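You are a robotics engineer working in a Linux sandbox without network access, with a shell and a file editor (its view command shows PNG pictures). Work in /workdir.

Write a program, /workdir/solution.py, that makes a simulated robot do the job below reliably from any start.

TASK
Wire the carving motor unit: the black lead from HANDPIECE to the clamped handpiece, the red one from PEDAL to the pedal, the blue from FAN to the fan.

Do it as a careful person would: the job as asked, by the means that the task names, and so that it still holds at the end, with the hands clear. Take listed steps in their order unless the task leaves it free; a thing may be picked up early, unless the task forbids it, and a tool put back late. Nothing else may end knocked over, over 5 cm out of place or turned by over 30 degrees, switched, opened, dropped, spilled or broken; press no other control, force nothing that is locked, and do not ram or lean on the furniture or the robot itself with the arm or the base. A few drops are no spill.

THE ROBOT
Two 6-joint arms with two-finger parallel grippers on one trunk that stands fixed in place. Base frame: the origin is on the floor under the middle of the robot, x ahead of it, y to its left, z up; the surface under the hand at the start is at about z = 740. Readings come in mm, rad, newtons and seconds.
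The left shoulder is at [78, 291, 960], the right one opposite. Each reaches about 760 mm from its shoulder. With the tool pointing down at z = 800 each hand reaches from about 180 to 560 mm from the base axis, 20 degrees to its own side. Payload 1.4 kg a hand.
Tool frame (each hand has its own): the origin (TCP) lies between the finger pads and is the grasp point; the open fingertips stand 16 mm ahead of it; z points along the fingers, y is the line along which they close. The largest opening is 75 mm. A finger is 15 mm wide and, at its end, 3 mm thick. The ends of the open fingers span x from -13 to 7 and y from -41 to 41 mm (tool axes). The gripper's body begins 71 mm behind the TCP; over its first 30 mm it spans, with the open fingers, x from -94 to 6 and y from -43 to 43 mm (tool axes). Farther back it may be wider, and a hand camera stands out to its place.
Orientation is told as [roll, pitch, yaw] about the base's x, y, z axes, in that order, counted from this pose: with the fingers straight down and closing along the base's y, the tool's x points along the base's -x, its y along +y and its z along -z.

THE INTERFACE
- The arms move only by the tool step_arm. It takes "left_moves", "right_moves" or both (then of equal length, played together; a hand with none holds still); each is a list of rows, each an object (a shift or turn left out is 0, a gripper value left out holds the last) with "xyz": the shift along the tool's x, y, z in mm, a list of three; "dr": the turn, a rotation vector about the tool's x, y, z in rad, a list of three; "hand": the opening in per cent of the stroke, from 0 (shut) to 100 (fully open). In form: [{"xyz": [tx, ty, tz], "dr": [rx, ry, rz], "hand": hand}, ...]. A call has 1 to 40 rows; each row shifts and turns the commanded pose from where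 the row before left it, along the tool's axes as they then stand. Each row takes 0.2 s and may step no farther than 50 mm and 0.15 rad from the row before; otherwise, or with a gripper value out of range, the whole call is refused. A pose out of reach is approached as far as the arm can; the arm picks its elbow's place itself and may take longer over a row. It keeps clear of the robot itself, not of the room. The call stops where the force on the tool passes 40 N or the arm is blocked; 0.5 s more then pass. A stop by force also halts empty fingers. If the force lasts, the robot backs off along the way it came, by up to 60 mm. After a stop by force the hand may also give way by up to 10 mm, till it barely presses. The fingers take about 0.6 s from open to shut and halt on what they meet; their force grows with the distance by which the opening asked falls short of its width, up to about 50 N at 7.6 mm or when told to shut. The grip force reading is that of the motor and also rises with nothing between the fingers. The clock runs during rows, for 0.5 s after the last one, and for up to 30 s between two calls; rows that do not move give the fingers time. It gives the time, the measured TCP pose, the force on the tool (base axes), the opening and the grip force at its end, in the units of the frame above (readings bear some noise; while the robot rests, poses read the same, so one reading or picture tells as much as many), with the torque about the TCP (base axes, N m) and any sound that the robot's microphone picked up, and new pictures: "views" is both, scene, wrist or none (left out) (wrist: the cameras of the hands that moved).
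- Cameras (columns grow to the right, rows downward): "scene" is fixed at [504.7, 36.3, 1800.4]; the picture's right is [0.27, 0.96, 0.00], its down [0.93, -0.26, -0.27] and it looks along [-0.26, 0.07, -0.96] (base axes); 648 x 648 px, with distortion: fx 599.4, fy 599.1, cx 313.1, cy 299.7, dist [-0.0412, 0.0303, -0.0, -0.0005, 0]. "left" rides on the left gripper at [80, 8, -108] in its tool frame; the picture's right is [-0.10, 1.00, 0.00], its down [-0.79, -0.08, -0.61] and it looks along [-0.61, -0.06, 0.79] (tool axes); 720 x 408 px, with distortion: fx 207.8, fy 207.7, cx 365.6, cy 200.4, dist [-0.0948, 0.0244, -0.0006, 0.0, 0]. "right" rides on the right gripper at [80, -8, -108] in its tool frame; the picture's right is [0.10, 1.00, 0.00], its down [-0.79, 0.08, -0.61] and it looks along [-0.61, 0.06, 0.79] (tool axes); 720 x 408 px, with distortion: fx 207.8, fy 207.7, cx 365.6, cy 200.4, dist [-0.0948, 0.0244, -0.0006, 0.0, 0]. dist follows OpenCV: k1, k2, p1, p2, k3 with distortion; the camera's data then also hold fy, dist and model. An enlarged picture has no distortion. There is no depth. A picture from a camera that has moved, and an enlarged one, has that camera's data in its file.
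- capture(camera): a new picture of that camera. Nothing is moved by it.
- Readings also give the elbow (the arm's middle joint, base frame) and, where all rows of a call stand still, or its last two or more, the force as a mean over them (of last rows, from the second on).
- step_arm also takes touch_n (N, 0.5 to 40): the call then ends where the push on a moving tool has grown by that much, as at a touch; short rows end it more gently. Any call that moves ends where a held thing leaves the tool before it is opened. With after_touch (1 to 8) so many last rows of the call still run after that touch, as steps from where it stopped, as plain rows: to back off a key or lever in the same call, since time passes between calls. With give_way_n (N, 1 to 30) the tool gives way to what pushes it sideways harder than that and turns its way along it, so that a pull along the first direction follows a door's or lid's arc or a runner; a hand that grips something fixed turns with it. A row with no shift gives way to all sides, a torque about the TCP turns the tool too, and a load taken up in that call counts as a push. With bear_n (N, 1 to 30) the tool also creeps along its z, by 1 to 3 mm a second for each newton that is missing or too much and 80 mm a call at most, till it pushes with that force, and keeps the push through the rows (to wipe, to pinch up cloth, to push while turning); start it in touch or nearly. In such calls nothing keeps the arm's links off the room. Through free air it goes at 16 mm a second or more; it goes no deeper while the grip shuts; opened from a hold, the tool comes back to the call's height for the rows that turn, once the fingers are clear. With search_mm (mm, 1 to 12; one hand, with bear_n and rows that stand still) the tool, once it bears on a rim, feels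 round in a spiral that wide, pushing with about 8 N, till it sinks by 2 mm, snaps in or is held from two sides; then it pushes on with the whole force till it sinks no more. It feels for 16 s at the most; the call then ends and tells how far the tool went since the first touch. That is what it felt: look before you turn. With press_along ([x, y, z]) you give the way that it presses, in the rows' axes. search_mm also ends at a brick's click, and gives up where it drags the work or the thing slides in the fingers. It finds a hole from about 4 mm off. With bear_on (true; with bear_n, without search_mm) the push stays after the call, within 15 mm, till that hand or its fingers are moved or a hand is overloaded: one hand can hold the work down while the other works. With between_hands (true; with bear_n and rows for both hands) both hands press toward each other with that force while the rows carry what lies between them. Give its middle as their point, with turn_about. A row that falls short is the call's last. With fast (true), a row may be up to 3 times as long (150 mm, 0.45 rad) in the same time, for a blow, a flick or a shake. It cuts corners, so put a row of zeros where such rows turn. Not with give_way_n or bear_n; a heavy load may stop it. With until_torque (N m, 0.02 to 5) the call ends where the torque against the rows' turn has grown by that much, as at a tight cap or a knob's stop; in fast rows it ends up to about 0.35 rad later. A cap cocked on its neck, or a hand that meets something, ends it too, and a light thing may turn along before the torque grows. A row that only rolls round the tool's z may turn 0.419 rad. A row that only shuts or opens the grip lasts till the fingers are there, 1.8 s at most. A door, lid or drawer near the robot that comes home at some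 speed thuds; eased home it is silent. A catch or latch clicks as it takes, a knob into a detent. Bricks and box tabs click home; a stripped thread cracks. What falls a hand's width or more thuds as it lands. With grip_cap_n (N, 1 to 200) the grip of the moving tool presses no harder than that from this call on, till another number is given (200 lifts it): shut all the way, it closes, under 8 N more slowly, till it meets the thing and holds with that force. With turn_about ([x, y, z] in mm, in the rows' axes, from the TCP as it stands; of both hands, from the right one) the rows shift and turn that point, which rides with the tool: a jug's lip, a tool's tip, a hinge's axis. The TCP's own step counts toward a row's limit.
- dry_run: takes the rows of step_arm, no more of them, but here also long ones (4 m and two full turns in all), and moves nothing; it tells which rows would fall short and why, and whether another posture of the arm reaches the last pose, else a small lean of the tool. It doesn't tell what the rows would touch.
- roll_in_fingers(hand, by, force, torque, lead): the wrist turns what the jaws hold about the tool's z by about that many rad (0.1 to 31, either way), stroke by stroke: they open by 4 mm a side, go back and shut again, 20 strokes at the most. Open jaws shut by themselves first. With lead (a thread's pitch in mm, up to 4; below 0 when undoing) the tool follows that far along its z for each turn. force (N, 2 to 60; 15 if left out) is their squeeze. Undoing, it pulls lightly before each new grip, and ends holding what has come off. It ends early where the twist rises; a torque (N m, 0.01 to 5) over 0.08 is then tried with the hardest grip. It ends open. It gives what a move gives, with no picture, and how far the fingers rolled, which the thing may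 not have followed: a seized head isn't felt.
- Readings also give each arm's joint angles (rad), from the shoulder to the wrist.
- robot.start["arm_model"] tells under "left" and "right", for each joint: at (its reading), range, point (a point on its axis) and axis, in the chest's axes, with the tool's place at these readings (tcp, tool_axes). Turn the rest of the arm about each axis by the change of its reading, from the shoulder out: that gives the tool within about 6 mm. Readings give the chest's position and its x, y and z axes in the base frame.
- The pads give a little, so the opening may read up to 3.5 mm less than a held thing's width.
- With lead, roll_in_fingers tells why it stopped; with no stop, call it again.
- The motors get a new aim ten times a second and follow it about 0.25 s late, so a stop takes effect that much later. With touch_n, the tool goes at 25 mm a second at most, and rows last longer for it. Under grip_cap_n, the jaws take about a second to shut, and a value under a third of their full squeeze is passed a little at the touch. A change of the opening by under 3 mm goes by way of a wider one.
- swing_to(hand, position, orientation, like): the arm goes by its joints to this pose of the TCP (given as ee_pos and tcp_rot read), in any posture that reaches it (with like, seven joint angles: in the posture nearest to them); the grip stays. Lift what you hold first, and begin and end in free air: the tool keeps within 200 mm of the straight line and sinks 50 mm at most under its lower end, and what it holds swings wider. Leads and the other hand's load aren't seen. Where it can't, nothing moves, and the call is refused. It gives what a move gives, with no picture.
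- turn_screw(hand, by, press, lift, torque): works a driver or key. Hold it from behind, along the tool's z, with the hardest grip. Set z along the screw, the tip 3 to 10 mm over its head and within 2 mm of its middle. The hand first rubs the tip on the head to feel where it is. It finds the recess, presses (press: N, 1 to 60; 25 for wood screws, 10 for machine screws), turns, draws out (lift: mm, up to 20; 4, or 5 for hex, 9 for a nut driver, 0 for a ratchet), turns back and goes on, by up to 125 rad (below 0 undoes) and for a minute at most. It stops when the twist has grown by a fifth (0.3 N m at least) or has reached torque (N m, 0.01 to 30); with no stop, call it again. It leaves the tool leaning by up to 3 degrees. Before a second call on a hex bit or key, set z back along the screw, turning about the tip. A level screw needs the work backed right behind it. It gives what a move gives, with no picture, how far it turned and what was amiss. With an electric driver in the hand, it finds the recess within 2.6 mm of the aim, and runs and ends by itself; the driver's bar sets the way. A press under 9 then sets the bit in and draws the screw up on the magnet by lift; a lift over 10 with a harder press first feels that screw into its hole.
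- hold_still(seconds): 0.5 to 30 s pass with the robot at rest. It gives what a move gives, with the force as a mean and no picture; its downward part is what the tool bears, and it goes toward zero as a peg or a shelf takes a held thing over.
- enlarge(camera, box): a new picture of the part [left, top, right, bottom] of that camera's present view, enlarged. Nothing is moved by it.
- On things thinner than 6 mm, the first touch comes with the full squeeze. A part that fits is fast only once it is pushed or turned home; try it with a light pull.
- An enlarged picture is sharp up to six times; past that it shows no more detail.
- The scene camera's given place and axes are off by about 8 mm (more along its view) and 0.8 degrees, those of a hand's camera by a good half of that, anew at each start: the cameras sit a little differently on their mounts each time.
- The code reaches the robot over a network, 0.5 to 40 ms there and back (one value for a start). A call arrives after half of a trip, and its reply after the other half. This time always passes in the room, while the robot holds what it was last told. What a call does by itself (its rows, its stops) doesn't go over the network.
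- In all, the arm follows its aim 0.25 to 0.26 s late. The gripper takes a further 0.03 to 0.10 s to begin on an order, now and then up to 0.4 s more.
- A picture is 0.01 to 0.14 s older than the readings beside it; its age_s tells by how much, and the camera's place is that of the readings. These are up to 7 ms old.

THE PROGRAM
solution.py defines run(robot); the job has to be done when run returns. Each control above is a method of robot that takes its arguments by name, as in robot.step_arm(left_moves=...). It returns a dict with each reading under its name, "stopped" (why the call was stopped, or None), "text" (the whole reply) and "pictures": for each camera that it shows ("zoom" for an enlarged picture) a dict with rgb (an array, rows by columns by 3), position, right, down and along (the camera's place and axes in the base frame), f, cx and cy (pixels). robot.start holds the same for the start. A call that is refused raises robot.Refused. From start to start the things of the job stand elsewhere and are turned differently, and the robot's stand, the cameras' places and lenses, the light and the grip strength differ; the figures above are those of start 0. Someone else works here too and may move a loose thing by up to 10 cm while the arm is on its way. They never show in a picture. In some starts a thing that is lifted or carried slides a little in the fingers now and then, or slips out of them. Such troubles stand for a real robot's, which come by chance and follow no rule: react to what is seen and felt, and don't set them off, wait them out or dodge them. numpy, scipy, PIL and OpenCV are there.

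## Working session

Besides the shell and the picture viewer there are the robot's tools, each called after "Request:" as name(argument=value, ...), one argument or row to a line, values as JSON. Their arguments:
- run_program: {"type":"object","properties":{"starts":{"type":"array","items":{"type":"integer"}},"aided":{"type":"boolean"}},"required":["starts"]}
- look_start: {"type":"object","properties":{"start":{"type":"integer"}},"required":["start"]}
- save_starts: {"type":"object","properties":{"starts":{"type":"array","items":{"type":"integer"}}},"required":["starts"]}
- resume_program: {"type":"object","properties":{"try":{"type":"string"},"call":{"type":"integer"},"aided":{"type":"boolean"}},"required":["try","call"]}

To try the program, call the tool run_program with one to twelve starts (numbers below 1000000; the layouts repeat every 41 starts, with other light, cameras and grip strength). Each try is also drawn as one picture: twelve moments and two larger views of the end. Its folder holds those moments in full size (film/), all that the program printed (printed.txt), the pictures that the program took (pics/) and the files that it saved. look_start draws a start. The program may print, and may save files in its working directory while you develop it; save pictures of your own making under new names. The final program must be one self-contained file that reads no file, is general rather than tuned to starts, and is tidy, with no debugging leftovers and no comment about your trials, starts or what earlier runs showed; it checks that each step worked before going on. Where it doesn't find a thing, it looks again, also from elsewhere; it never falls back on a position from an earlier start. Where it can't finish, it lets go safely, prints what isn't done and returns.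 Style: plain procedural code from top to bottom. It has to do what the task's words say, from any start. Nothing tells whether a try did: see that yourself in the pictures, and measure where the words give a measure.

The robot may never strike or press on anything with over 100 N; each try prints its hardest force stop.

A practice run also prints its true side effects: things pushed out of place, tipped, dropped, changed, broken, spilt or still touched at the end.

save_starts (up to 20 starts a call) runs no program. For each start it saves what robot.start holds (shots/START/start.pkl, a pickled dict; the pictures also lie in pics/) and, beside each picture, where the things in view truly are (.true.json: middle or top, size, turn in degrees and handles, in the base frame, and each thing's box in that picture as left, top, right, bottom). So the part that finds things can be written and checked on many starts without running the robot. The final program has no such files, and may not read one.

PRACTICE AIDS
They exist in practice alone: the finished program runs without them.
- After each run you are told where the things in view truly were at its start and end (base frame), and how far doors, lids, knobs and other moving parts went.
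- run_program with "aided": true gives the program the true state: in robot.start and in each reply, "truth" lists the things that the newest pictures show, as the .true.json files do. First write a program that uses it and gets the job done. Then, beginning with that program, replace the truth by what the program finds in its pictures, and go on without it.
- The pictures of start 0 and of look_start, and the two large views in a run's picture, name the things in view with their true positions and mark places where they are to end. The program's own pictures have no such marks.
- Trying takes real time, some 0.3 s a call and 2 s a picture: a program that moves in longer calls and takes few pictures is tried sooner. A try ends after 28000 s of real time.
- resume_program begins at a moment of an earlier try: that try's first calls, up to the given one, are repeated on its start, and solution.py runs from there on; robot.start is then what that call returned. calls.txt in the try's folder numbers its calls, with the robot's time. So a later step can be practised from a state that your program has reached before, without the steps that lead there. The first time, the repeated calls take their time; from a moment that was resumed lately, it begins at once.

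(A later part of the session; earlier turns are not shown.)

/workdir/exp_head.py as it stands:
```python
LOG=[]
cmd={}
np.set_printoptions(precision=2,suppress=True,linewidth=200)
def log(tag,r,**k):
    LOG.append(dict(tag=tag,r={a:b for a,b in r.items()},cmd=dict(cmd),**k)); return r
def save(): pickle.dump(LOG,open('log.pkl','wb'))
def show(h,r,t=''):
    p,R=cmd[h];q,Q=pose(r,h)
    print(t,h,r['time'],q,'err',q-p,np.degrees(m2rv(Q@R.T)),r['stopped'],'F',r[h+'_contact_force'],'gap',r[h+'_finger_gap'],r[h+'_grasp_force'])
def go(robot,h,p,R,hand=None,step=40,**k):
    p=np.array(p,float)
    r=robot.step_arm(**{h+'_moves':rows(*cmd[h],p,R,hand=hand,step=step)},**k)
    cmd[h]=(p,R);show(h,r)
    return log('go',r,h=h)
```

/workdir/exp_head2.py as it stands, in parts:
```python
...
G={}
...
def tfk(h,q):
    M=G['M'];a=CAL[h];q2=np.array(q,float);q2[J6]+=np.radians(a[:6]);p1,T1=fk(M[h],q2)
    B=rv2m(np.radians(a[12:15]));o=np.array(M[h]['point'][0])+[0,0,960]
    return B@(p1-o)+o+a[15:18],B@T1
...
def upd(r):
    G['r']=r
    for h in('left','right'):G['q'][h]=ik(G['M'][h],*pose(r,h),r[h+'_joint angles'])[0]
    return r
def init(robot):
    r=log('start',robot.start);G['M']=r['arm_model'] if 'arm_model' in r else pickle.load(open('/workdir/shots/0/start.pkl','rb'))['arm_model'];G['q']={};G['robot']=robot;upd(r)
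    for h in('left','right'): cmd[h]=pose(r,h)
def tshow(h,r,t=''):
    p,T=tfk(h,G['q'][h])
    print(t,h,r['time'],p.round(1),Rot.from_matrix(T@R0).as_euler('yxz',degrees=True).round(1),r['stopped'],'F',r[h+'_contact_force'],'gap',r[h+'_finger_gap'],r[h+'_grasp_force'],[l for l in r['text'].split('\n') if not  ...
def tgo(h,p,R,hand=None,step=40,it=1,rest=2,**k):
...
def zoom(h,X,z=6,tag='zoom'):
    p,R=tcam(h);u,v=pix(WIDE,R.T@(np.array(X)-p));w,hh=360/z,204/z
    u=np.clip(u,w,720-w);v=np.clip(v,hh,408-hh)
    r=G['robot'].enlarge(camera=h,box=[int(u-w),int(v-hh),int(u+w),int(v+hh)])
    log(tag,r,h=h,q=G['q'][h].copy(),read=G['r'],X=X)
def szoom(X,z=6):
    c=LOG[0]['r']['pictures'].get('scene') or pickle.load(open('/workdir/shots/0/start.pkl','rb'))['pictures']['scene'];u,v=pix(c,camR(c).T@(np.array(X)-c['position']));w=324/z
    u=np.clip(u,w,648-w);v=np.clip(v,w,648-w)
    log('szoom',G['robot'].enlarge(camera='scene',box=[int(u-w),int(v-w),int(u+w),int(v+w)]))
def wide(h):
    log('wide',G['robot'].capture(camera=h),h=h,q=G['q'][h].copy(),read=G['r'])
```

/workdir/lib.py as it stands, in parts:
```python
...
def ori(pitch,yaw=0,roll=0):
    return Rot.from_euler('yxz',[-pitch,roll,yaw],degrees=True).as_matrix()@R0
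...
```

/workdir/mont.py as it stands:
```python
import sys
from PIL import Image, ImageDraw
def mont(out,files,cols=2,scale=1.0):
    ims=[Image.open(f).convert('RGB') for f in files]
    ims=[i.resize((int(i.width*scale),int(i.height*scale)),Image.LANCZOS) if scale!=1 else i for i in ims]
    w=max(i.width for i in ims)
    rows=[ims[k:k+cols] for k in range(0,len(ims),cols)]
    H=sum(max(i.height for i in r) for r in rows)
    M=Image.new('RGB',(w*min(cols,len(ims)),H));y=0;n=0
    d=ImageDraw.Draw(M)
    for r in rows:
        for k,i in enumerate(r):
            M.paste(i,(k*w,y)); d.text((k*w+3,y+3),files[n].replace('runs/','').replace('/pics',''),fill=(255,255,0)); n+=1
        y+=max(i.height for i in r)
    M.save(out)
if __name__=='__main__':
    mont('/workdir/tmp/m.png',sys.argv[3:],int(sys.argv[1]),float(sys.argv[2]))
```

View /workdir/tmp/m.png

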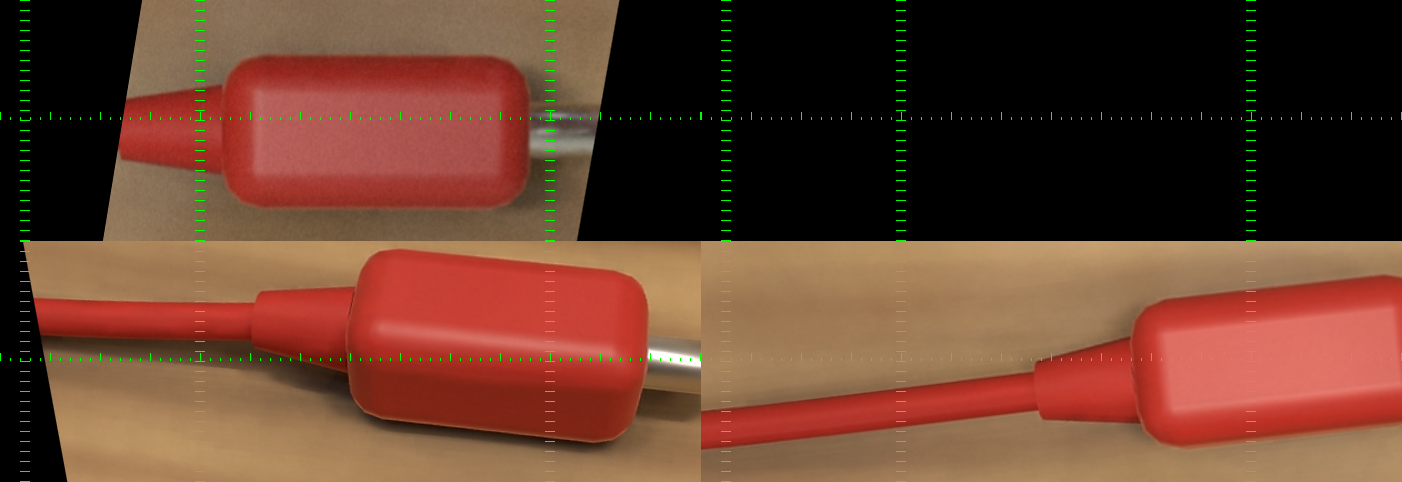

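```bash
cd /workdir; python3 - <<'EOF'
import pickle,re
C,S=pickle.load(open('tmp/cal0.pkl','rb'))
t=open('exp_head2.py').read().split('\n')
t[0]="CAL={'left':np.array(%s),"%C['left'].round(3).tolist();t[1]="'right':np.array(%s)}"%C['right'].round(3).tolist()
open('exp_head2.py','w').write('\n'.join(t)+'''
def rel(h,d,n=1,rest=0,hand=None,t='rel',**k):
    p,R=cmd[h];d=np.array(d,float)
    rw=[dict(xyz=(R.T@d/n).tolist(),**({} if hand is None else {'hand':hand}))]*n+[{}]*rest
    r=upd(G['robot'].step_arm(**{h+'_moves':rw},**k));cmd[h]=(p+d,R);log('rel',r,h=h);tshow(h,r,t);return r
def plugs(r,col):
    print([(t['centre'],t.get('tilt'),t.get('yaw')) for t in r['truth'] if t['name']==col+' plug'],[t['corners'] for t in r['truth'] if t['name']==col+' lead'])
''')
EOF
cat > exp.py <<'EOF'
def run(robot):
    init(robot);h='left'
    tgo('right',[340,0,790],ori(35,90),hand=100)
    P=np.array([330,215,747.5]);a=np.radians(84);ax=np.array([np.cos(a),np.sin(a),0])
    tgo(h,P-3*ax+[0,0,100],ori(5,84),hand=42)
    tgo(h,P-3*ax+[0,0,22],ori(5,84),it=4,step=20)
    for k in range(8): rel(h,[0,0,-3],rest=2)
    zoom('right',P,4)
    rel(h,[0,0,0],hand=0,rest=3)
    zoom('right',P,4);zoom(h,P,5)
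    tgo(h,P+[0,0,40],ori(5,84),step=15)
    P=np.array([335,170,747.5])
    tgo(h,P+[0,0,35],ori(5,30),step=15)
    tgo(h,P+[0,0,9],ori(5,30),step=10)
    zoom('right',P,3)
    rel(h,[0,0,0],hand=40,rest=3)
    zoom('right',P,3);wide(h);plugs(LOG[-1]['r'],'red')
    tgo(h,P+[0,0,60],ori(5,30),step=10)
    robot.hold_still(seconds=2)
    wide(h);plugs(LOG[-1]['r'],'red')
    save()
EOF
cat lib.py exp_head.py exp_head2.py exp.py > solution.py
```

```text
(no output)
```

Request:
run_program(
  starts=[0],
  aided=true,
)

```text
start 0: the program ran to its end; ended at 35 s after 28 calls; force stops 0; side effects: none; picture: runs/006_start0/film.png
truly, at the start (base frame, mm): red lead middle [308.0, -14.0, 743.0]; red plug middle [330.0, 215.0, 747.0], turned -1.0 degrees; red plug middle [287.0, -243.0, 747.0], turned 16.0 degrees; blue lead middle [368.0, 225.0, 743.0]; blue plug middle [312.0, 448.0, 747.0], turned 104.0 degrees; blue plug middle [425.0, 2.0, 748.0], turned -75.0 degrees; black lead middle [406.0, -18.0, 743.0]; black plug middle [420.0, 211.0, 747.0], turned 97.0 degrees; black plug middle [395.0, -248.0, 747.0], turned 79.0 degrees; carving motor unit middle [521.0, 110.0, 800.0], turned -90.0 degrees; clamped handpiece middle [504.0, -100.0, 772.0], turned -90.0 degrees; dust fan middle [529.0, 370.0, 837.0], turned -90.0 degrees; speed pedal middle [516.0, -240.0, 765.0], turned -90.0 degrees
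truly, at the end (base frame, mm): red lead middle [282.0, -28.0, 743.0]; red plug middle [340.0, 180.0, 747.0], turned -70.0 degrees; red plug middle [287.0, -255.0, 747.0], turned -39.0 degrees; blue lead middle [368.0, 225.0, 743.0]; blue plug middle [312.0, 448.0, 747.0], turned 104.0 degrees; blue plug middle [425.0, 2.0, 748.0], turned -75.0 degrees; black lead middle [406.0, -18.0, 743.0]; black plug middle [420.0, 211.0, 747.0], turned 97.0 degrees; black plug middle [395.0, -248.0, 747.0], turned 76.0 degrees; carving motor unit middle [521.0, 110.0, 800.0], turned -90.0 degrees; clamped handpiece middle [504.0, -100.0, 772.0], turned -90.0 degrees; dust fan middle [529.0, 370.0, 837.0], turned -90.0 degrees; speed pedal middle [516.0, -240.0, 765.0], turned -90.0 degrees; gold ball burr middle [325.0, 595.0, 770.0], turned -90.0 degrees
 right 3.4 [335.8  -8.6 783.2] [-34.    1.1  89.6] None F [-1.9, -0.9, 0.9] gap 75.0 0.0 []
 left 6.7 [328.2 212.4 845.4] [-5.3  0.3 84.4] None F [0.1, -0.7, 1.9] gap 31.2 0.1 []
 left 8.4 [326.4 213.9 766.9] [-5.   0.7 84.2] None F [-0.4, -0.6, 1.4] gap 31.2 0.0 []
 left 9.8 [330.7 210.7 768.9] [-5.  -0.1 83.6] None F [-0.6, 0.7, -1.6] gap 31.2 0.0 []
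 left 10.9 [327.6 212.9 767.7] [-4.9  0.4 84.2] None F [2.4, -0.7, -2.9] gap 31.2 0.1 []
 left 12.1 [331.6 211.1 771.4] [-5.  -0.3 83.9] None F [1.4, 1.6, -3.1] gap 31.2 0.0 []
rel left 13.2 [332.1 211.2 771.6] [-5.  -0.4 84. ] None F [0.8, 0.2, -0.6] gap 31.2 0.1 []
rel left 14.3 [333.8 210.5 771.3] [-5.  -0.8 84. ] None F [-0.4, 0.0, -0.5] gap 31.2 0.0 []
rel left 15.5 [335.4 210.4 771.4] [-4.9 -1.2 84. ] None F [0.3, 0.4, 0.2] gap 31.2 0.1 []
rel left 16.6 [338.1 209.7 771.2] [-4.9 -1.8 83.9] None F [-0.3, 1.0, 2.4] gap 31.2 0.1 []
rel left 17.8 [339.  209.5 768.8] [-4.9 -2.  83.9] None F [-0.5, 0.7, 1.9] gap 31.2 0.2 []
rel left 18.9 [339.2 209.5 764.5] [-4.9 -1.9 83.9] None F [-0.2, 0.8, 1.1] gap 31.2 0.2 []
rel left 20.0 [339.3 209.5 760.8] [-4.9 -2.  83.9] None F [0.8, -0.4, 1.7] gap 31.2 0.2 []
rel left 21.2 [339.7 209.2 758.4] [-4.9 -2.  83.9] None F [0.6, 0.2, 1.9] gap 31.2 0.1 []
rel left 22.8 [339.6 209.1 758.4] [-4.9 -2.  83.9] None F [-0.8, -0.2, 1.1] gap 14.1 50.3 []
 left 24.4 [331.9 213.9 787.6] [-5.  -0.2 83.9] None F [-0.1, -0.6, -2.9] gap 14.1 50.4 []
 left 26.7 [336.1 168.4 782. ] [-5.3 -0.1 29.9] None F [-2.9, 1.9, 0.9] gap 14.1 49.8 []
 left 28.4 [333.5 171.4 757.6] [-4.6  0.3 30.2] None F [-0.6, 0.2, 5.4] gap 14.1 49.9 []
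rel left 30.0 [333.8 171.3 756.2] [-4.7  0.2 30.1] None F [-0.7, -0.5, 2.9] gap 30.0 0.1 []
[([340.0, 180.0, 747.0], 90, -70.0), ([287.0, -255.0, 747.0], 90, -39.0)] [[[289.0, -233.0, 748.0], [289.0, -233.0, 748.0], [323.0, 165.0, 747.0], [323.0, 165.0, 747.0]]]
 left 32.4 [334.3 168.6 806.3] [-4.8  0.2 29.8] None F [0.2, 0.9, -2.2] gap 30.0 0.1 []
[([340.0, 180.0, 747.0], 90, -70.0), ([287.0, -255.0, 747.0], 90, -39.0)] [[[289.0, -233.0, 748.0], [289.0, -233.0, 748.0], [323.0, 165.0, 747.0], [323.0, 165.0, 747.0]]]
```

```bash
cd /workdir; d=$(ls -d runs/* | tail -1); echo $d; cd $d/pics; python3 /workdir/mont.py 3 0.7 $(ls *.png | grep -v ^000)
```

```text
runs/006_start0
```

View /workdir/tmp/m.png

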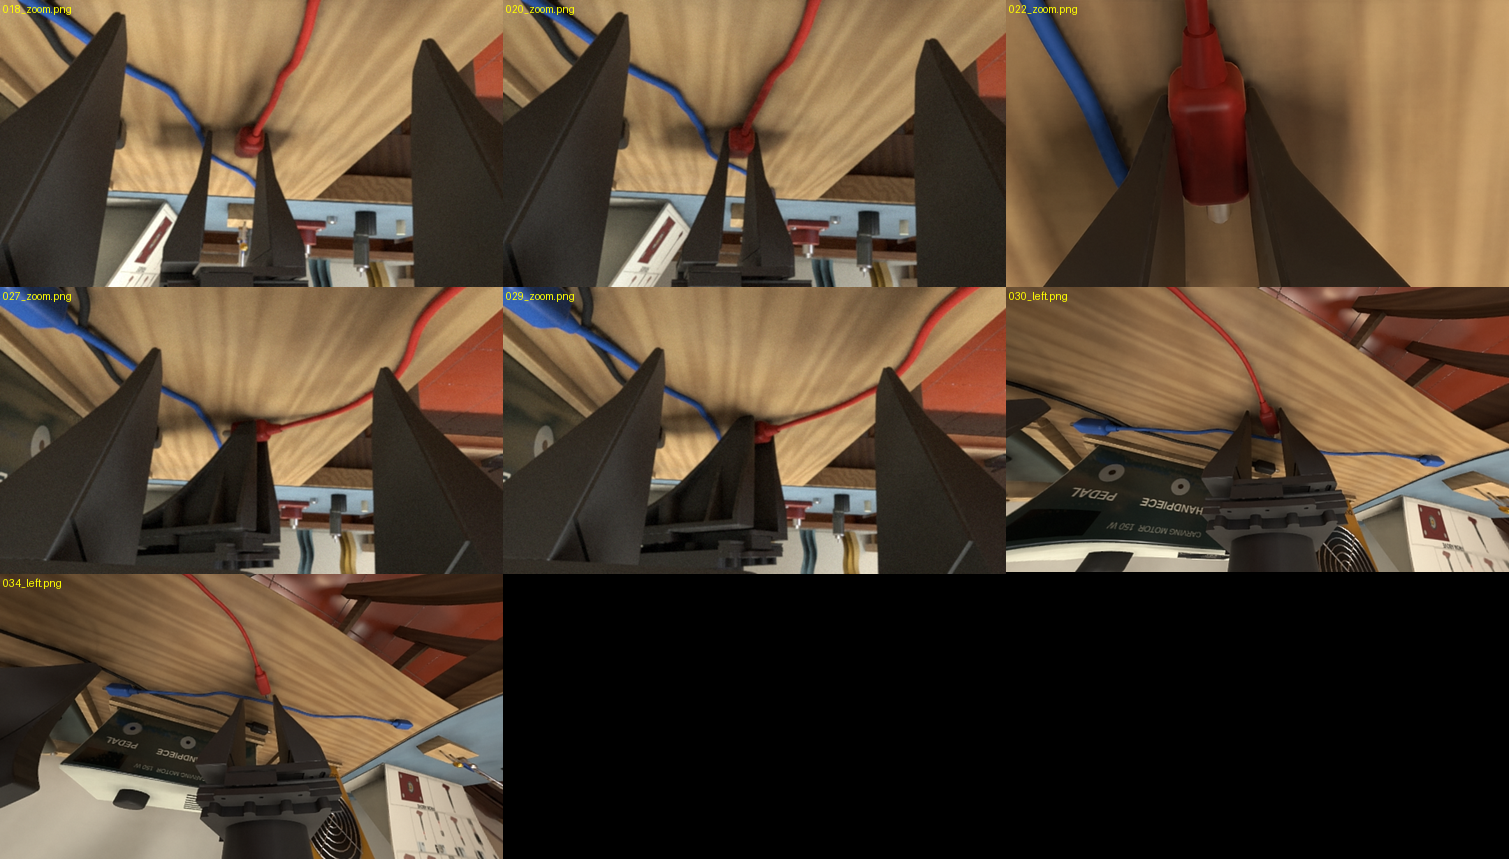

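```bash
cd /workdir; tail -3 runs/006_start0/calls.txt; cat >> exp_head2.py <<'EOF'
def resume(robot,run):
    L=pickle.load(open('/workdir/runs/%s/log.pkl'%run,'rb'))
    s=pickle.load(open('/workdir/shots/0/start.pkl','rb'));log('start',s)
    print([k for k in robot.start if not k.startswith(('left','right'))])
    G['M']=s['arm_model'];G['q']={};G['robot']=robot;upd(robot.hold_still(seconds=0.5));cmd.update(L[-1]['cmd'])
EOF
cat > exp.py <<'EOF'
def run(robot):
    resume(robot,'006_start0');h='left'
    P=np.array([340,180,747.5]);a=np.radians(41);ax=np.array([np.cos(a),np.sin(a),0])
    tgo('right',[375,50,780],ori(35,105),hand=100)
    tgo(h,P-12*ax+[0,0,60],ori(45,41),hand=42,step=20)
    wide(h);zoom(h,P,5)
    tgo(h,P-12*ax+[0,0,25],ori(45,41),step=10)
    zoom(h,P,6)
    for z in(15,9,5): tgo(h,P-12*ax+[0,0,z],ori(45,41),step=5)
    zoom('right',P,3);zoom(h,P,6);wide('right')
    rel(h,[0,0,0],hand=0,rest=3)
    tgo(h,P-12*ax+[0,0,50],ori(45,41),step=10)
    zoom('right',P+[0,0,40],3);zoom(h,P+[0,0,41],6)
    tgo('right',[370,-100,800],ori(35,70),hand=100)
    S=np.array([458.5,32,779.3])
    tgo(h,S+[-65,0,20],ori(45,0),step=15)
    zoom(h,S,6)
    tgo(h,S+[-47,0,9],ori(45,0),step=5,it=3)
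    zoom(h,S,6);zoom('right',S-[20,0,0],5);szoom(S);wide(h);plugs(LOG[-1]['r'],'red')
    save()
EOF
cat lib.py exp_head.py exp_head2.py exp.py > solution.py
```

```text
26 32.4 s step_arm
27 35.0 s hold_still
28 35.0 s capture
```

Request:
resume_program(
  try="006_start0",
  call=28,
  aided=true,
)

```text
start 0: the program ran to its end; ended at 59 s after 27 calls; force stops 0; side effects: none; picture: runs/007_start0/film.png
truly, at the start (base frame, mm): red lead middle [308.0, -14.0, 743.0]; red plug middle [330.0, 215.0, 747.0], turned -1.0 degrees; red plug middle [287.0, -243.0, 747.0], turned 16.0 degrees; blue lead middle [368.0, 225.0, 743.0]; blue plug middle [312.0, 448.0, 747.0], turned 104.0 degrees; blue plug middle [425.0, 2.0, 748.0], turned -75.0 degrees; black lead middle [406.0, -18.0, 743.0]; black plug middle [420.0, 211.0, 747.0], turned 97.0 degrees; black plug middle [395.0, -248.0, 747.0], turned 79.0 degrees; carving motor unit middle [521.0, 110.0, 800.0], turned -90.0 degrees; clamped handpiece middle [504.0, -100.0, 772.0], turned -90.0 degrees; dust fan middle [529.0, 370.0, 837.0], turned -90.0 degrees; speed pedal middle [516.0, -240.0, 765.0], turned -90.0 degrees
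truly, at the end (base frame, mm): red lead middle [282.0, -28.0, 743.0]; red plug middle [340.0, 180.0, 747.0], turned -70.0 degrees; blue lead middle [368.0, 225.0, 743.0]; blue plug middle [312.0, 448.0, 747.0], turned 104.0 degrees; blue plug middle [425.0, 2.0, 748.0], turned -75.0 degrees; black lead middle [406.0, -18.0, 743.0]; black plug middle [420.0, 211.0, 747.0], turned 97.0 degrees; black plug middle [395.0, -248.0, 747.0], turned 76.0 degrees; carving motor unit middle [521.0, 110.0, 800.0], turned -90.0 degrees; clamped handpiece middle [504.0, -100.0, 772.0], turned -90.0 degrees; speed pedal middle [516.0, -240.0, 765.0], turned -90.0 degrees; dust fan middle [529.0, 370.0, 837.0], turned -90.0 degrees
['stopped', 'text', 'time', 'chest position', 'chest axes', 'taken', 'truth', 'pictures', 'arm_model']
 right 37.4 [374.2  50.3 783. ] [-34.7  -0.4 105.2] None F [-3.5, -3.2, 0.7] gap 75.0 0.1 []
 left 39.5 [332.8 167.7 814. ] [-45.   -1.5  40.4] None F [0.9, 0.0, 1.7] gap 30.9 0.1 []
 left 40.9 [328.7 173.9 781.9] [-45.    0.3  41.3] None F [-1.2, -0.5, 1.9] gap 30.9 0.1 ['left hand out of reach, approached as far as the arm can: row 4 (row 4: the arm would meet the other arm; short by 4.0 mm and 0.0 rad)']
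 left 41.7 [329.4 173.2 782. ] [-45.    0.1  41.3] None F [-0.3, 1.5, 1.0] gap 30.9 0.1 ['left hand out of reach, approached as far as the arm can: row 1 (row 1: the arm would meet the other arm; short by 4.0 mm and 0.017 rad)']
 left 42.6 [329.3 173.3 782. ] [-45.    0.1  41.3] None F [0.0, 0.0, 1.6] gap 30.9 0.0 ['left hand out of reach, approached as far as the arm can: row 2 (row 2: the arm would meet the other arm; short by 3.0 mm and 0.0 rad)']
 left 43.4 [329.3 173.3 781.9] [-45.    0.1  41.3] None F [0.5, 0.3, 2.0] gap 30.9 0.1 ['left hand out of reach, approached as far as the arm can: row 1 (row 1: the arm would meet the other arm; short by 4.0 mm and 0.0 rad)']
rel left 45.0 [329.9 173.2 781.2] [-45.1  -0.3  41.4] None F [1.0, -1.3, 1.0] gap 0.0 38.7 []
 left 47.4 [333.4 170.3 828.8] [-45.1  -0.6  41.3] None F [-0.6, -0.1, -1.3] gap 0.0 38.5 []
 right 49.4 [ 370.7 -104.8  800. ] [-34.9   0.3  69.6] None F [3.6, 1.1, -1.0] gap 75.0 0.1 []
 left 52.5 [399.7  34.1 833.8] [-46.4  -0.2   1.2] None F [-2.9, 2.6, 1.3] gap 0.0 38.0 []
 left 54.7 [416.9  35.5 822.7] [-46.4  -0.2   1.3] None F [-3.7, 2.0, 0.5] gap 0.0 38.9 []
 left 57.2 [416.5  28.7 796.2] [-45.8  -0.7   0.2] None F [0.6, -0.2, 2.8] gap 0.0 38.2 []
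 left 58.8 [410.4  34.4 788.1] [-45.  -0.   0.] None F [-0.2, 0.0, 1.8] gap 0.0 38.9 []
[([340.0, 180.0, 747.0], 90, -70.0), ([287.0, -255.0, 747.0], 90, -39.0)] [[[289.0, -233.0, 748.0], [289.0, -233.0, 748.0], [323.0, 165.0, 747.0], [323.0, 165.0, 747.0]]]
```

```bash
cd /workdir; d=$(ls -d runs/* | tail -1); echo $d; tail -2 $d/calls.txt; cd $d/pics; python3 /workdir/mont.py 3 0.75 $(ls *.png | grep -v ^000)
```

```text
runs/007_start0
54 58.9 s enlarge
55 58.9 s capture
```

View /workdir/tmp/m.png

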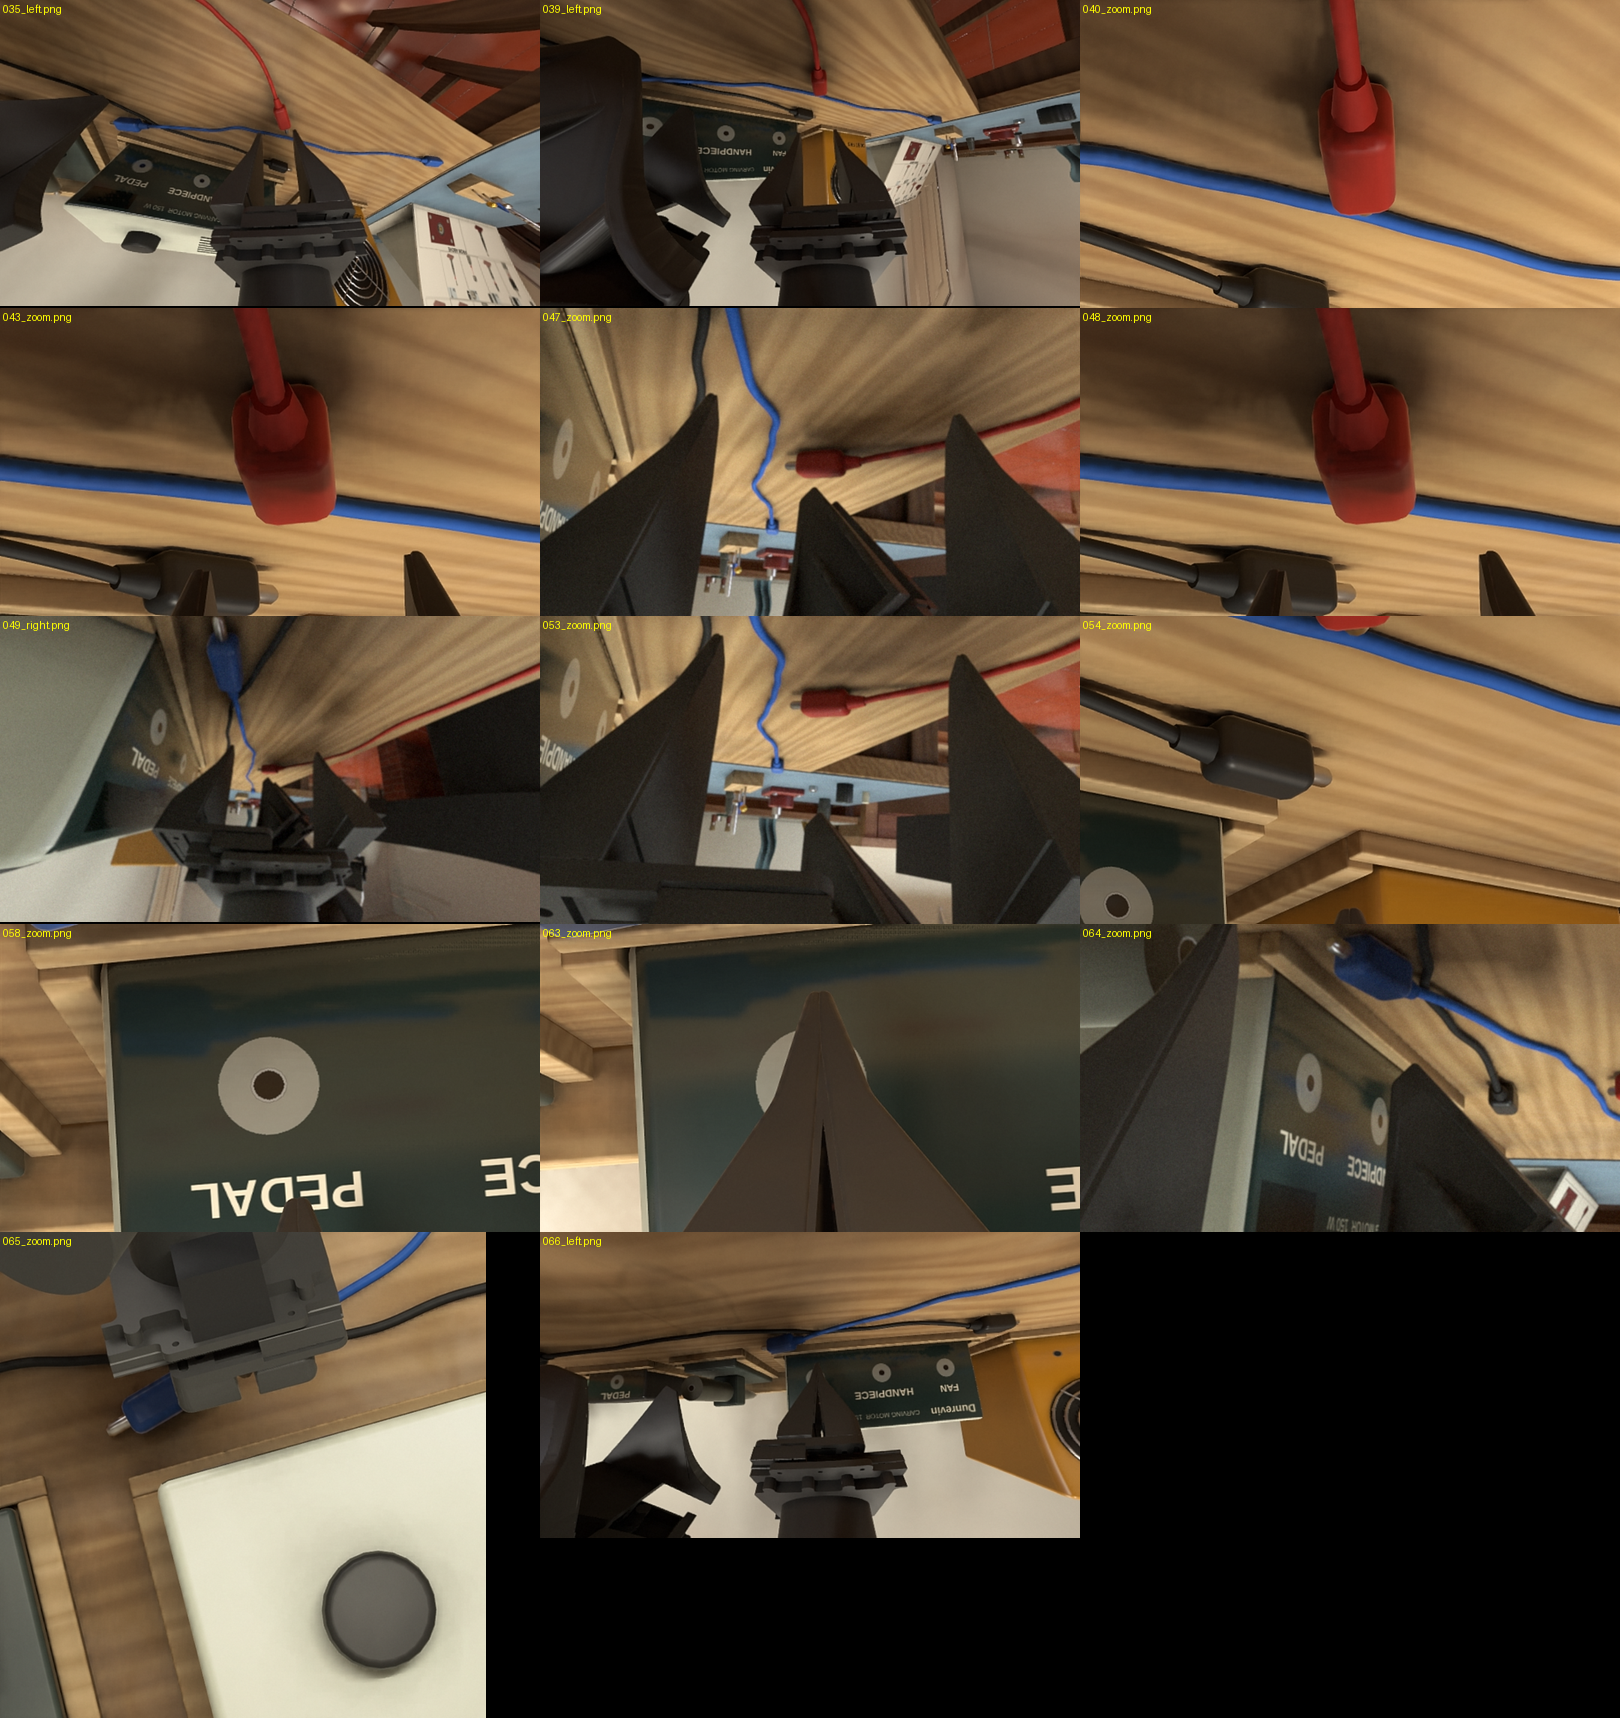

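```bash
cd /workdir; cat > exp.py <<'EOF'
def run(robot):
    resume(robot,'006_start0');h='left'
    P=np.array([340,180,747.5]);a=np.radians(41);ax=np.array([np.cos(a),np.sin(a),0])
    tgo('right',[385,-130,815],ori(45,90),hand=100)
    tgo(h,P-12*ax+[0,0,60],ori(45,41),hand=42,step=20)
    tgo(h,P-12*ax+[0,0,25],ori(45,41),step=10)
    for z in(15,9,5): tgo(h,P-12*ax+[0,0,z],ori(45,41),step=5)
    zoom('right',P+[-40,-40,20],4);zoom(h,P,6)
    rel(h,[0,0,0],hand=0,rest=3)
    tgo(h,P-12*ax+[0,0,50],ori(45,41),step=10)
    zoom('right',P+[0,0,40],6);zoom(h,P+[0,0,41],6)
    S=np.array([458.5,32,779.3])
    tgo(h,S+[-65,0,20],ori(45,0),step=15)
    zoom(h,S,6)
    tgo(h,S+[-47,0,9],ori(45,0),step=5,it=3)
    zoom(h,S,6);zoom('right',S-[20,0,0],5);wide(h);plugs(LOG[-1]['r'],'red')
    save()
EOF
cat lib.py exp_head.py exp_head2.py exp.py > solution.py
```

```text
(no output)
```

Request:
resume_program(
  try="006_start0",
  call=28,
  aided=true,
)

```text
start 0: the program ran to its end; ended at 58 s after 21 calls; force stops 0; side effects: mm red lead a is still touched; picture: runs/008_start0/film.png
truly, at the start (base frame, mm): red lead middle [308.0, -14.0, 743.0]; red plug middle [330.0, 215.0, 747.0], turned -1.0 degrees; red plug middle [287.0, -243.0, 747.0], turned 16.0 degrees; blue lead middle [368.0, 225.0, 743.0]; blue plug middle [312.0, 448.0, 747.0], turned 104.0 degrees; blue plug middle [425.0, 2.0, 748.0], turned -75.0 degrees; black lead middle [406.0, -18.0, 743.0]; black plug middle [420.0, 211.0, 747.0], turned 97.0 degrees; black plug middle [395.0, -248.0, 747.0], turned 79.0 degrees; carving motor unit middle [521.0, 110.0, 800.0], turned -90.0 degrees; clamped handpiece middle [504.0, -100.0, 772.0], turned -90.0 degrees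; dust fan middle [529.0, 370.0, 837.0], turned -90.0 degrees; speed pedal middle [516.0, -240.0, 765.0], turned -90.0 degrees
truly, at the end (base frame, mm): red lead middle [274.0, -68.0, 748.0]; red plug middle [423.0, 34.0, 777.0], turned 116.0 degrees; red plug middle [287.0, -262.0, 747.0], turned -124.0 degrees; blue lead middle [368.0, 225.0, 743.0]; blue plug middle [312.0, 448.0, 747.0], turned 104.0 degrees; blue plug middle [425.0, 2.0, 748.0], turned -75.0 degrees; black lead middle [406.0, -18.0, 743.0]; black plug middle [420.0, 211.0, 747.0], turned 97.0 degrees; black plug middle [395.0, -248.0, 747.0], turned 76.0 degrees; carving motor unit middle [521.0, 110.0, 800.0], turned -90.0 degrees; clamped handpiece middle [505.0, -100.0, 772.0], turned -90.0 degrees; speed pedal middle [516.0, -240.0, 765.0], turned -90.0 degrees; dust fan middle [529.0, 370.0, 837.0], turned -90.0 degrees
['stopped', 'text', 'time', 'chest position', 'chest axes', 'taken', 'truth', 'pictures', 'arm_model']
 right 37.8 [ 378.6 -135.9  809.1] [-44.3   1.3  89.2] None F [1.5, 0.1, -2.5] gap 75.0 0.1 []
 left 39.9 [332.6 167.7 813.8] [-45.   -1.6  40.5] None F [0.5, 0.2, 2.0] gap 30.9 0.0 []
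 left 41.9 [328.2 174.2 769.4] [-45.    0.4  41.3] None F [-0.2, -0.5, 1.8] gap 30.9 0.2 []
 left 43.4 [329.9 172.8 760.6] [-45.    0.3  41. ] None F [-1.4, 1.4, 2.5] gap 30.9 0.1 []
 left 44.7 [330.5 172.4 756.6] [-45.    0.2  40.9] None F [-0.9, -0.5, 4.3] gap 30.9 0.0 []
 left 45.9 [330.6 172.4 756.3] [-45.    0.2  41. ] None F [-3.7, -1.6, 9.9] gap 30.9 0.0 []
rel left 47.5 [332.3 171.1 755.9] [-45.3  -0.4  41. ] None F [-2.9, -0.5, 9.9] gap 14.1 50.0 []
 left 49.6 [333.2 173.2 797.6] [-45.2   0.2  41.1] None F [-0.4, -0.5, -3.0] gap 14.1 50.0 []
 left 52.8 [392.9  31.3 799.1] [-44.9   0.4   0. ] None F [-1.7, 2.0, 0.4] gap 14.1 50.2 []
 left 55.0 [412.   34.  787.4] [-44.7   0.5   0. ] None F [-3.6, 1.8, 0.9] gap 14.1 50.1 []
 left 56.5 [412.   30.1 788.9] [-45.1  -0.1  -0.3] None F [2.0, -2.5, -0.7] gap 14.1 49.6 []
 left 57.7 [410.4  31.6 787.4] [-45.1  -0.   -0.2] None F [2.7, -2.2, -1.7] gap 14.1 49.6 []
[([423.0, 34.0, 777.0], 90, 116.0), ([287.0, -262.0, 747.0], 90, -124.0)] [[[230.0, -139.0, 738.0], [280.0, -241.0, 748.0], [400.0, 35.0, 777.0], [298.0, 21.0, 756.0]]]
```

```bash
cd /workdir; d=$(ls -d runs/* | tail -1); echo $d; tail -2 $d/calls.txt; cd $d/pics; python3 /workdir/mont.py 3 0.75 $(ls *.png | tail -n +2)
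```

```text
runs/008_start0
48 57.7 s enlarge
49 57.8 s capture
```

View /workdir/tmp/m.png

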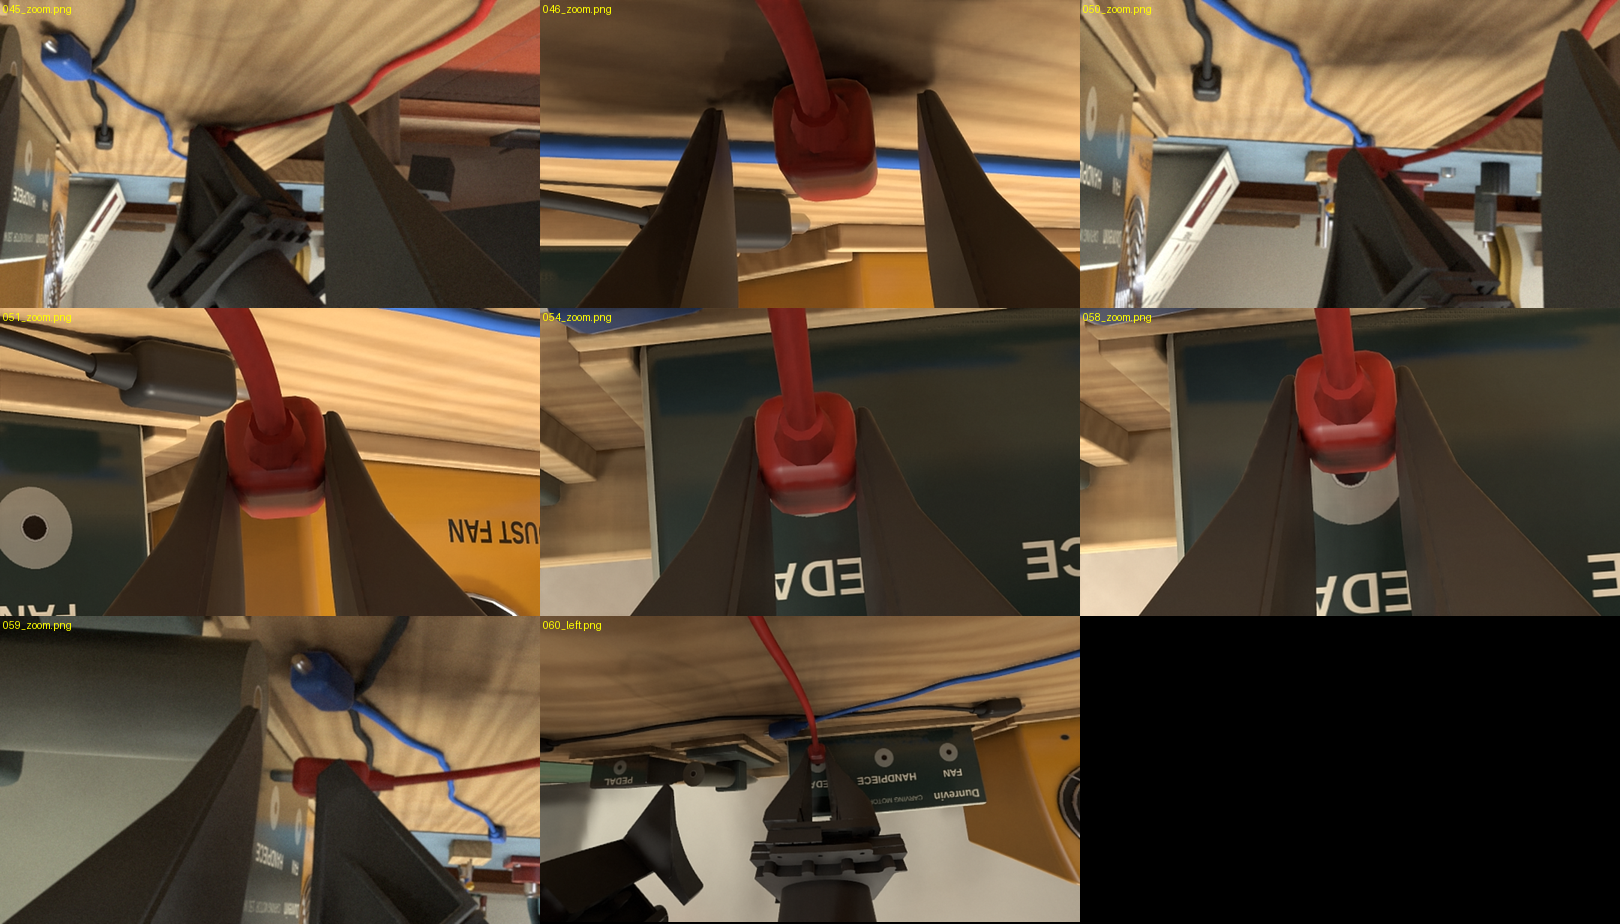

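```bash
cd /workdir; cat > exp.py <<'EOF'
def run(robot):
    resume(robot,'008_start0');h='left'
    S=np.array([458.5,32,779.3])
    tgo('right',[340,-130,835],ori(45,100),hand=100)
    def look():
        zoom('right',S-[20,0,0],6);plugs(robot.capture(camera='left'),'red')
    ax=tfk(h,G['q'][h])[1][0].tolist()
    r=upd(robot.step_arm(left_moves=[{}]*10,bear_n=12,search_mm=5,press_along=ax));tshow(h,r,'search');print(r['left_ft_torque'])
    look();zoom(h,S,6)
    r=upd(robot.step_arm(left_moves=[{}]*15,bear_n=20,press_along=ax));tshow(h,r,'bear');print(r['left_ft_torque'])
    look();zoom(h,S,6)
    for k in range(10):
        r=rel(h,[-3,0,0],rest=2)
        if k%3==0:plugs(robot.capture(camera='left'),'red')
    look();zoom(h,S,6)
    save()
EOF
cat lib.py exp_head.py exp_head2.py exp.py > solution.py
```

```text
(no output)
```

Request:
resume_program(
  try="008_start0",
  call=49,
  aided=true,
)

```text
start 0: the program ran to its end; ended at 86 s after 27 calls; force stops 0; side effects: mm red lead a is still touched; picture: runs/009_start0/film.png
truly, at the start (base frame, mm): red lead middle [308.0, -14.0, 743.0]; red plug middle [330.0, 215.0, 747.0], turned -1.0 degrees; red plug middle [287.0, -243.0, 747.0], turned 16.0 degrees; blue lead middle [368.0, 225.0, 743.0]; blue plug middle [312.0, 448.0, 747.0], turned 104.0 degrees; blue plug middle [425.0, 2.0, 748.0], turned -75.0 degrees; black lead middle [406.0, -18.0, 743.0]; black plug middle [420.0, 211.0, 747.0], turned 97.0 degrees; black plug middle [395.0, -248.0, 747.0], turned 79.0 degrees; carving motor unit middle [521.0, 110.0, 800.0], turned -90.0 degrees; clamped handpiece middle [504.0, -100.0, 772.0], turned -90.0 degrees; dust fan middle [529.0, 370.0, 837.0], turned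 -90.0 degrees; speed pedal middle [516.0, -240.0, 765.0], turned -90.0 degrees
truly, at the end (base frame, mm): red lead middle [287.0, -67.0, 751.0]; red plug middle [443.0, 34.0, 781.0], turned 138.0 degrees; blue lead middle [368.0, 225.0, 743.0]; blue plug middle [312.0, 448.0, 747.0], turned 104.0 degrees; blue plug middle [425.0, 2.0, 748.0], turned -75.0 degrees; black lead middle [406.0, -18.0, 743.0]; black plug middle [420.0, 211.0, 747.0], turned 97.0 degrees; black plug middle [395.0, -248.0, 747.0], turned 76.0 degrees; carving motor unit middle [522.0, 110.0, 800.0], turned -90.0 degrees; clamped handpiece middle [505.0, -100.0, 772.0], turned -90.0 degrees; speed pedal middle [516.0, -240.0, 765.0], turned -90.0 degrees; dust fan middle [529.0, 370.0, 837.0], turned -90.0 degrees
 ['the left tool went since the first touch: [6.5, 0.5, 0.7]', 'heard: snap', 'stopped in row 10 (left hand): it sank and bears again, or is held from two sides; the commanded pose is now the measured one']
[-0.02, -0.12, 0.05]
[([443.0, 33.0, 781.0], 87, 162.0), ([287.0, -263.0, 747.0], 90, -125.0)] [[[235.0, -141.0, 739.0], [280.0, -241.0, 748.0], [420.0, 34.0, 782.0], [323.0, 21.0, 762.0]]]
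bear left 74.6 [436.1  35.6 791.4] [-35.4   3.4  -5. ] None F [-21.2, 4.7, 14.8] gap 14.1 49.9 []
[-0.04, -0.47, 0.32]
[([443.0, 34.0, 782.0], 84, 146.0), ([287.0, -263.0, 747.0], 90, -121.0)] [[[235.0, -141.0, 740.0], [279.0, -241.0, 748.0], [420.0, 36.0, 784.0], [324.0, 23.0, 765.0]]]
rel left 75.8 [436.   35.5 791.5] [-35.4   3.4  -5. ] None F [-19.7, 4.1, 14.1] gap 14.1 49.7 []
[([443.0, 34.0, 782.0], 84, 145.0), ([287.0, -263.0, 747.0], 90, -121.0)] [[[235.0, -141.0, 740.0], [279.0, -241.0, 748.0], [420.0, 36.0, 784.0], [324.0, 23.0, 765.0]]]
rel left 77.0 [435.9  35.4 791.6] [-35.4   3.3  -5.1] None F [-17.0, 1.4, 14.6] gap 14.1 49.7 []
rel left 78.1 [435.7  35.2 791.7] [-35.4   3.3  -5.1] None F [-13.9, -0.4, 13.8] gap 14.1 49.7 []
rel left 79.3 [435.5  35.3 791.7] [-35.7   3.1  -5.1] None F [-12.3, 0.1, 13.7] gap 14.1 50.0 []
[([443.0, 34.0, 782.0], 85, 145.0), ([287.0, -263.0, 747.0], 90, -121.0)] [[[236.0, -141.0, 740.0], [279.0, -241.0, 748.0], [420.0, 36.0, 784.0], [350.0, 32.0, 772.0]]]
rel left 80.5 [435.2  35.2 791.6] [-36.1   2.8  -5.1] None F [-11.0, -0.3, 13.1] gap 14.1 49.7 []
rel left 81.6 [435.1  35.2 791.5] [-36.7   2.6  -5.1] None F [-9.3, -1.3, 11.5] gap 14.1 50.2 []
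rel left 82.7 [434.9  35.  791.1] [-37.    2.4  -5. ] None F [-8.5, -0.4, 10.0] gap 14.1 49.5 []
[([443.0, 34.0, 781.0], 86, 146.0), ([287.0, -263.0, 747.0], 90, -123.0)] [[[235.0, -141.0, 740.0], [279.0, -241.0, 748.0], [420.0, 36.0, 783.0], [324.0, 23.0, 763.0]]]
rel left 83.9 [434.7  34.9 790.9] [-37.4   2.1  -5. ] None F [-8.2, -0.9, 11.2] gap 14.1 50.6 []
rel left 85.0 [434.4  34.8 790.7] [-38.    2.1  -5. ] None F [-7.8, -1.1, 9.0] gap 14.1 49.5 []
rel left 86.2 [434.3  34.3 790.7] [-38.5   1.9  -4.8] None F [-5.7, -1.8, 7.9] gap 14.1 50.1 []
[([443.0, 34.0, 781.0], 88, 138.0), ([287.0, -263.0, 747.0], 90, -124.0)] [[[235.0, -141.0, 740.0], [279.0, -241.0, 748.0], [420.0, 36.0, 782.0], [324.0, 24.0, 762.0]]]
[([443.0, 34.0, 781.0], 88, 138.0), ([287.0, -263.0, 747.0], 90, -124.0)] [[[235.0, -141.0, 740.0], [279.0, -241.0, 748.0], [420.0, 36.0, 782.0], [324.0, 24.0, 762.0]]]
```

```bash
cd /workdir; d=$(ls -d runs/* | tail -1); echo $d; tail -2 $d/calls.txt; cd $d/pics; python3 /workdir/mont.py 2 0.7 $(ls *zoom.png)
```

```text
runs/009_start0
75 86.3 s capture
76 86.3 s enlarge
```

View /workdir/tmp/m.png

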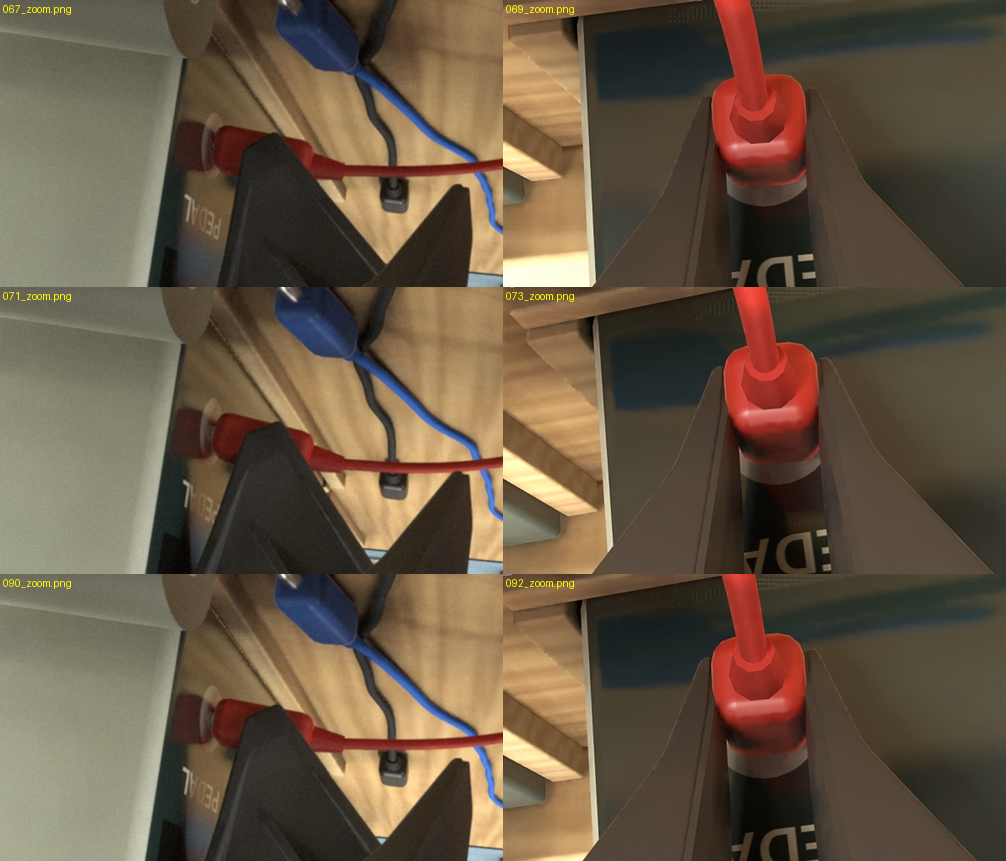

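```bash
cd /workdir; head -4 runs/009_start0/printed.txt
```

```text
['stopped', 'text', 'time', 'chest position', 'chest axes', 'taken', 'truth', 'pictures', 'arm_model']
 right 60.2 [ 335.7 -129.4  836.6] [-44.7   0.5 100.4] None F [0.7, -0.5, -1.3] gap 75.0 0.1 []
search left 70.9 [433.1  33.1 791.5] [-42.6   0.6  -2.4] stopped in row 10 (left hand): it sank and bears again, or is held from two sides; the commanded pose is now the measured one F [-2.0, 0.6, 2.1] gap 14.1 49.9 ['the left tool went since the first touch: [6.5, 0.5, 0.7]', 'heard: snap', 'stopped in row 10 (left hand): it sank and bears again, or is held from two sides; the commanded pose is now the measured one']
[-0.02, -0.12, 0.05]
```

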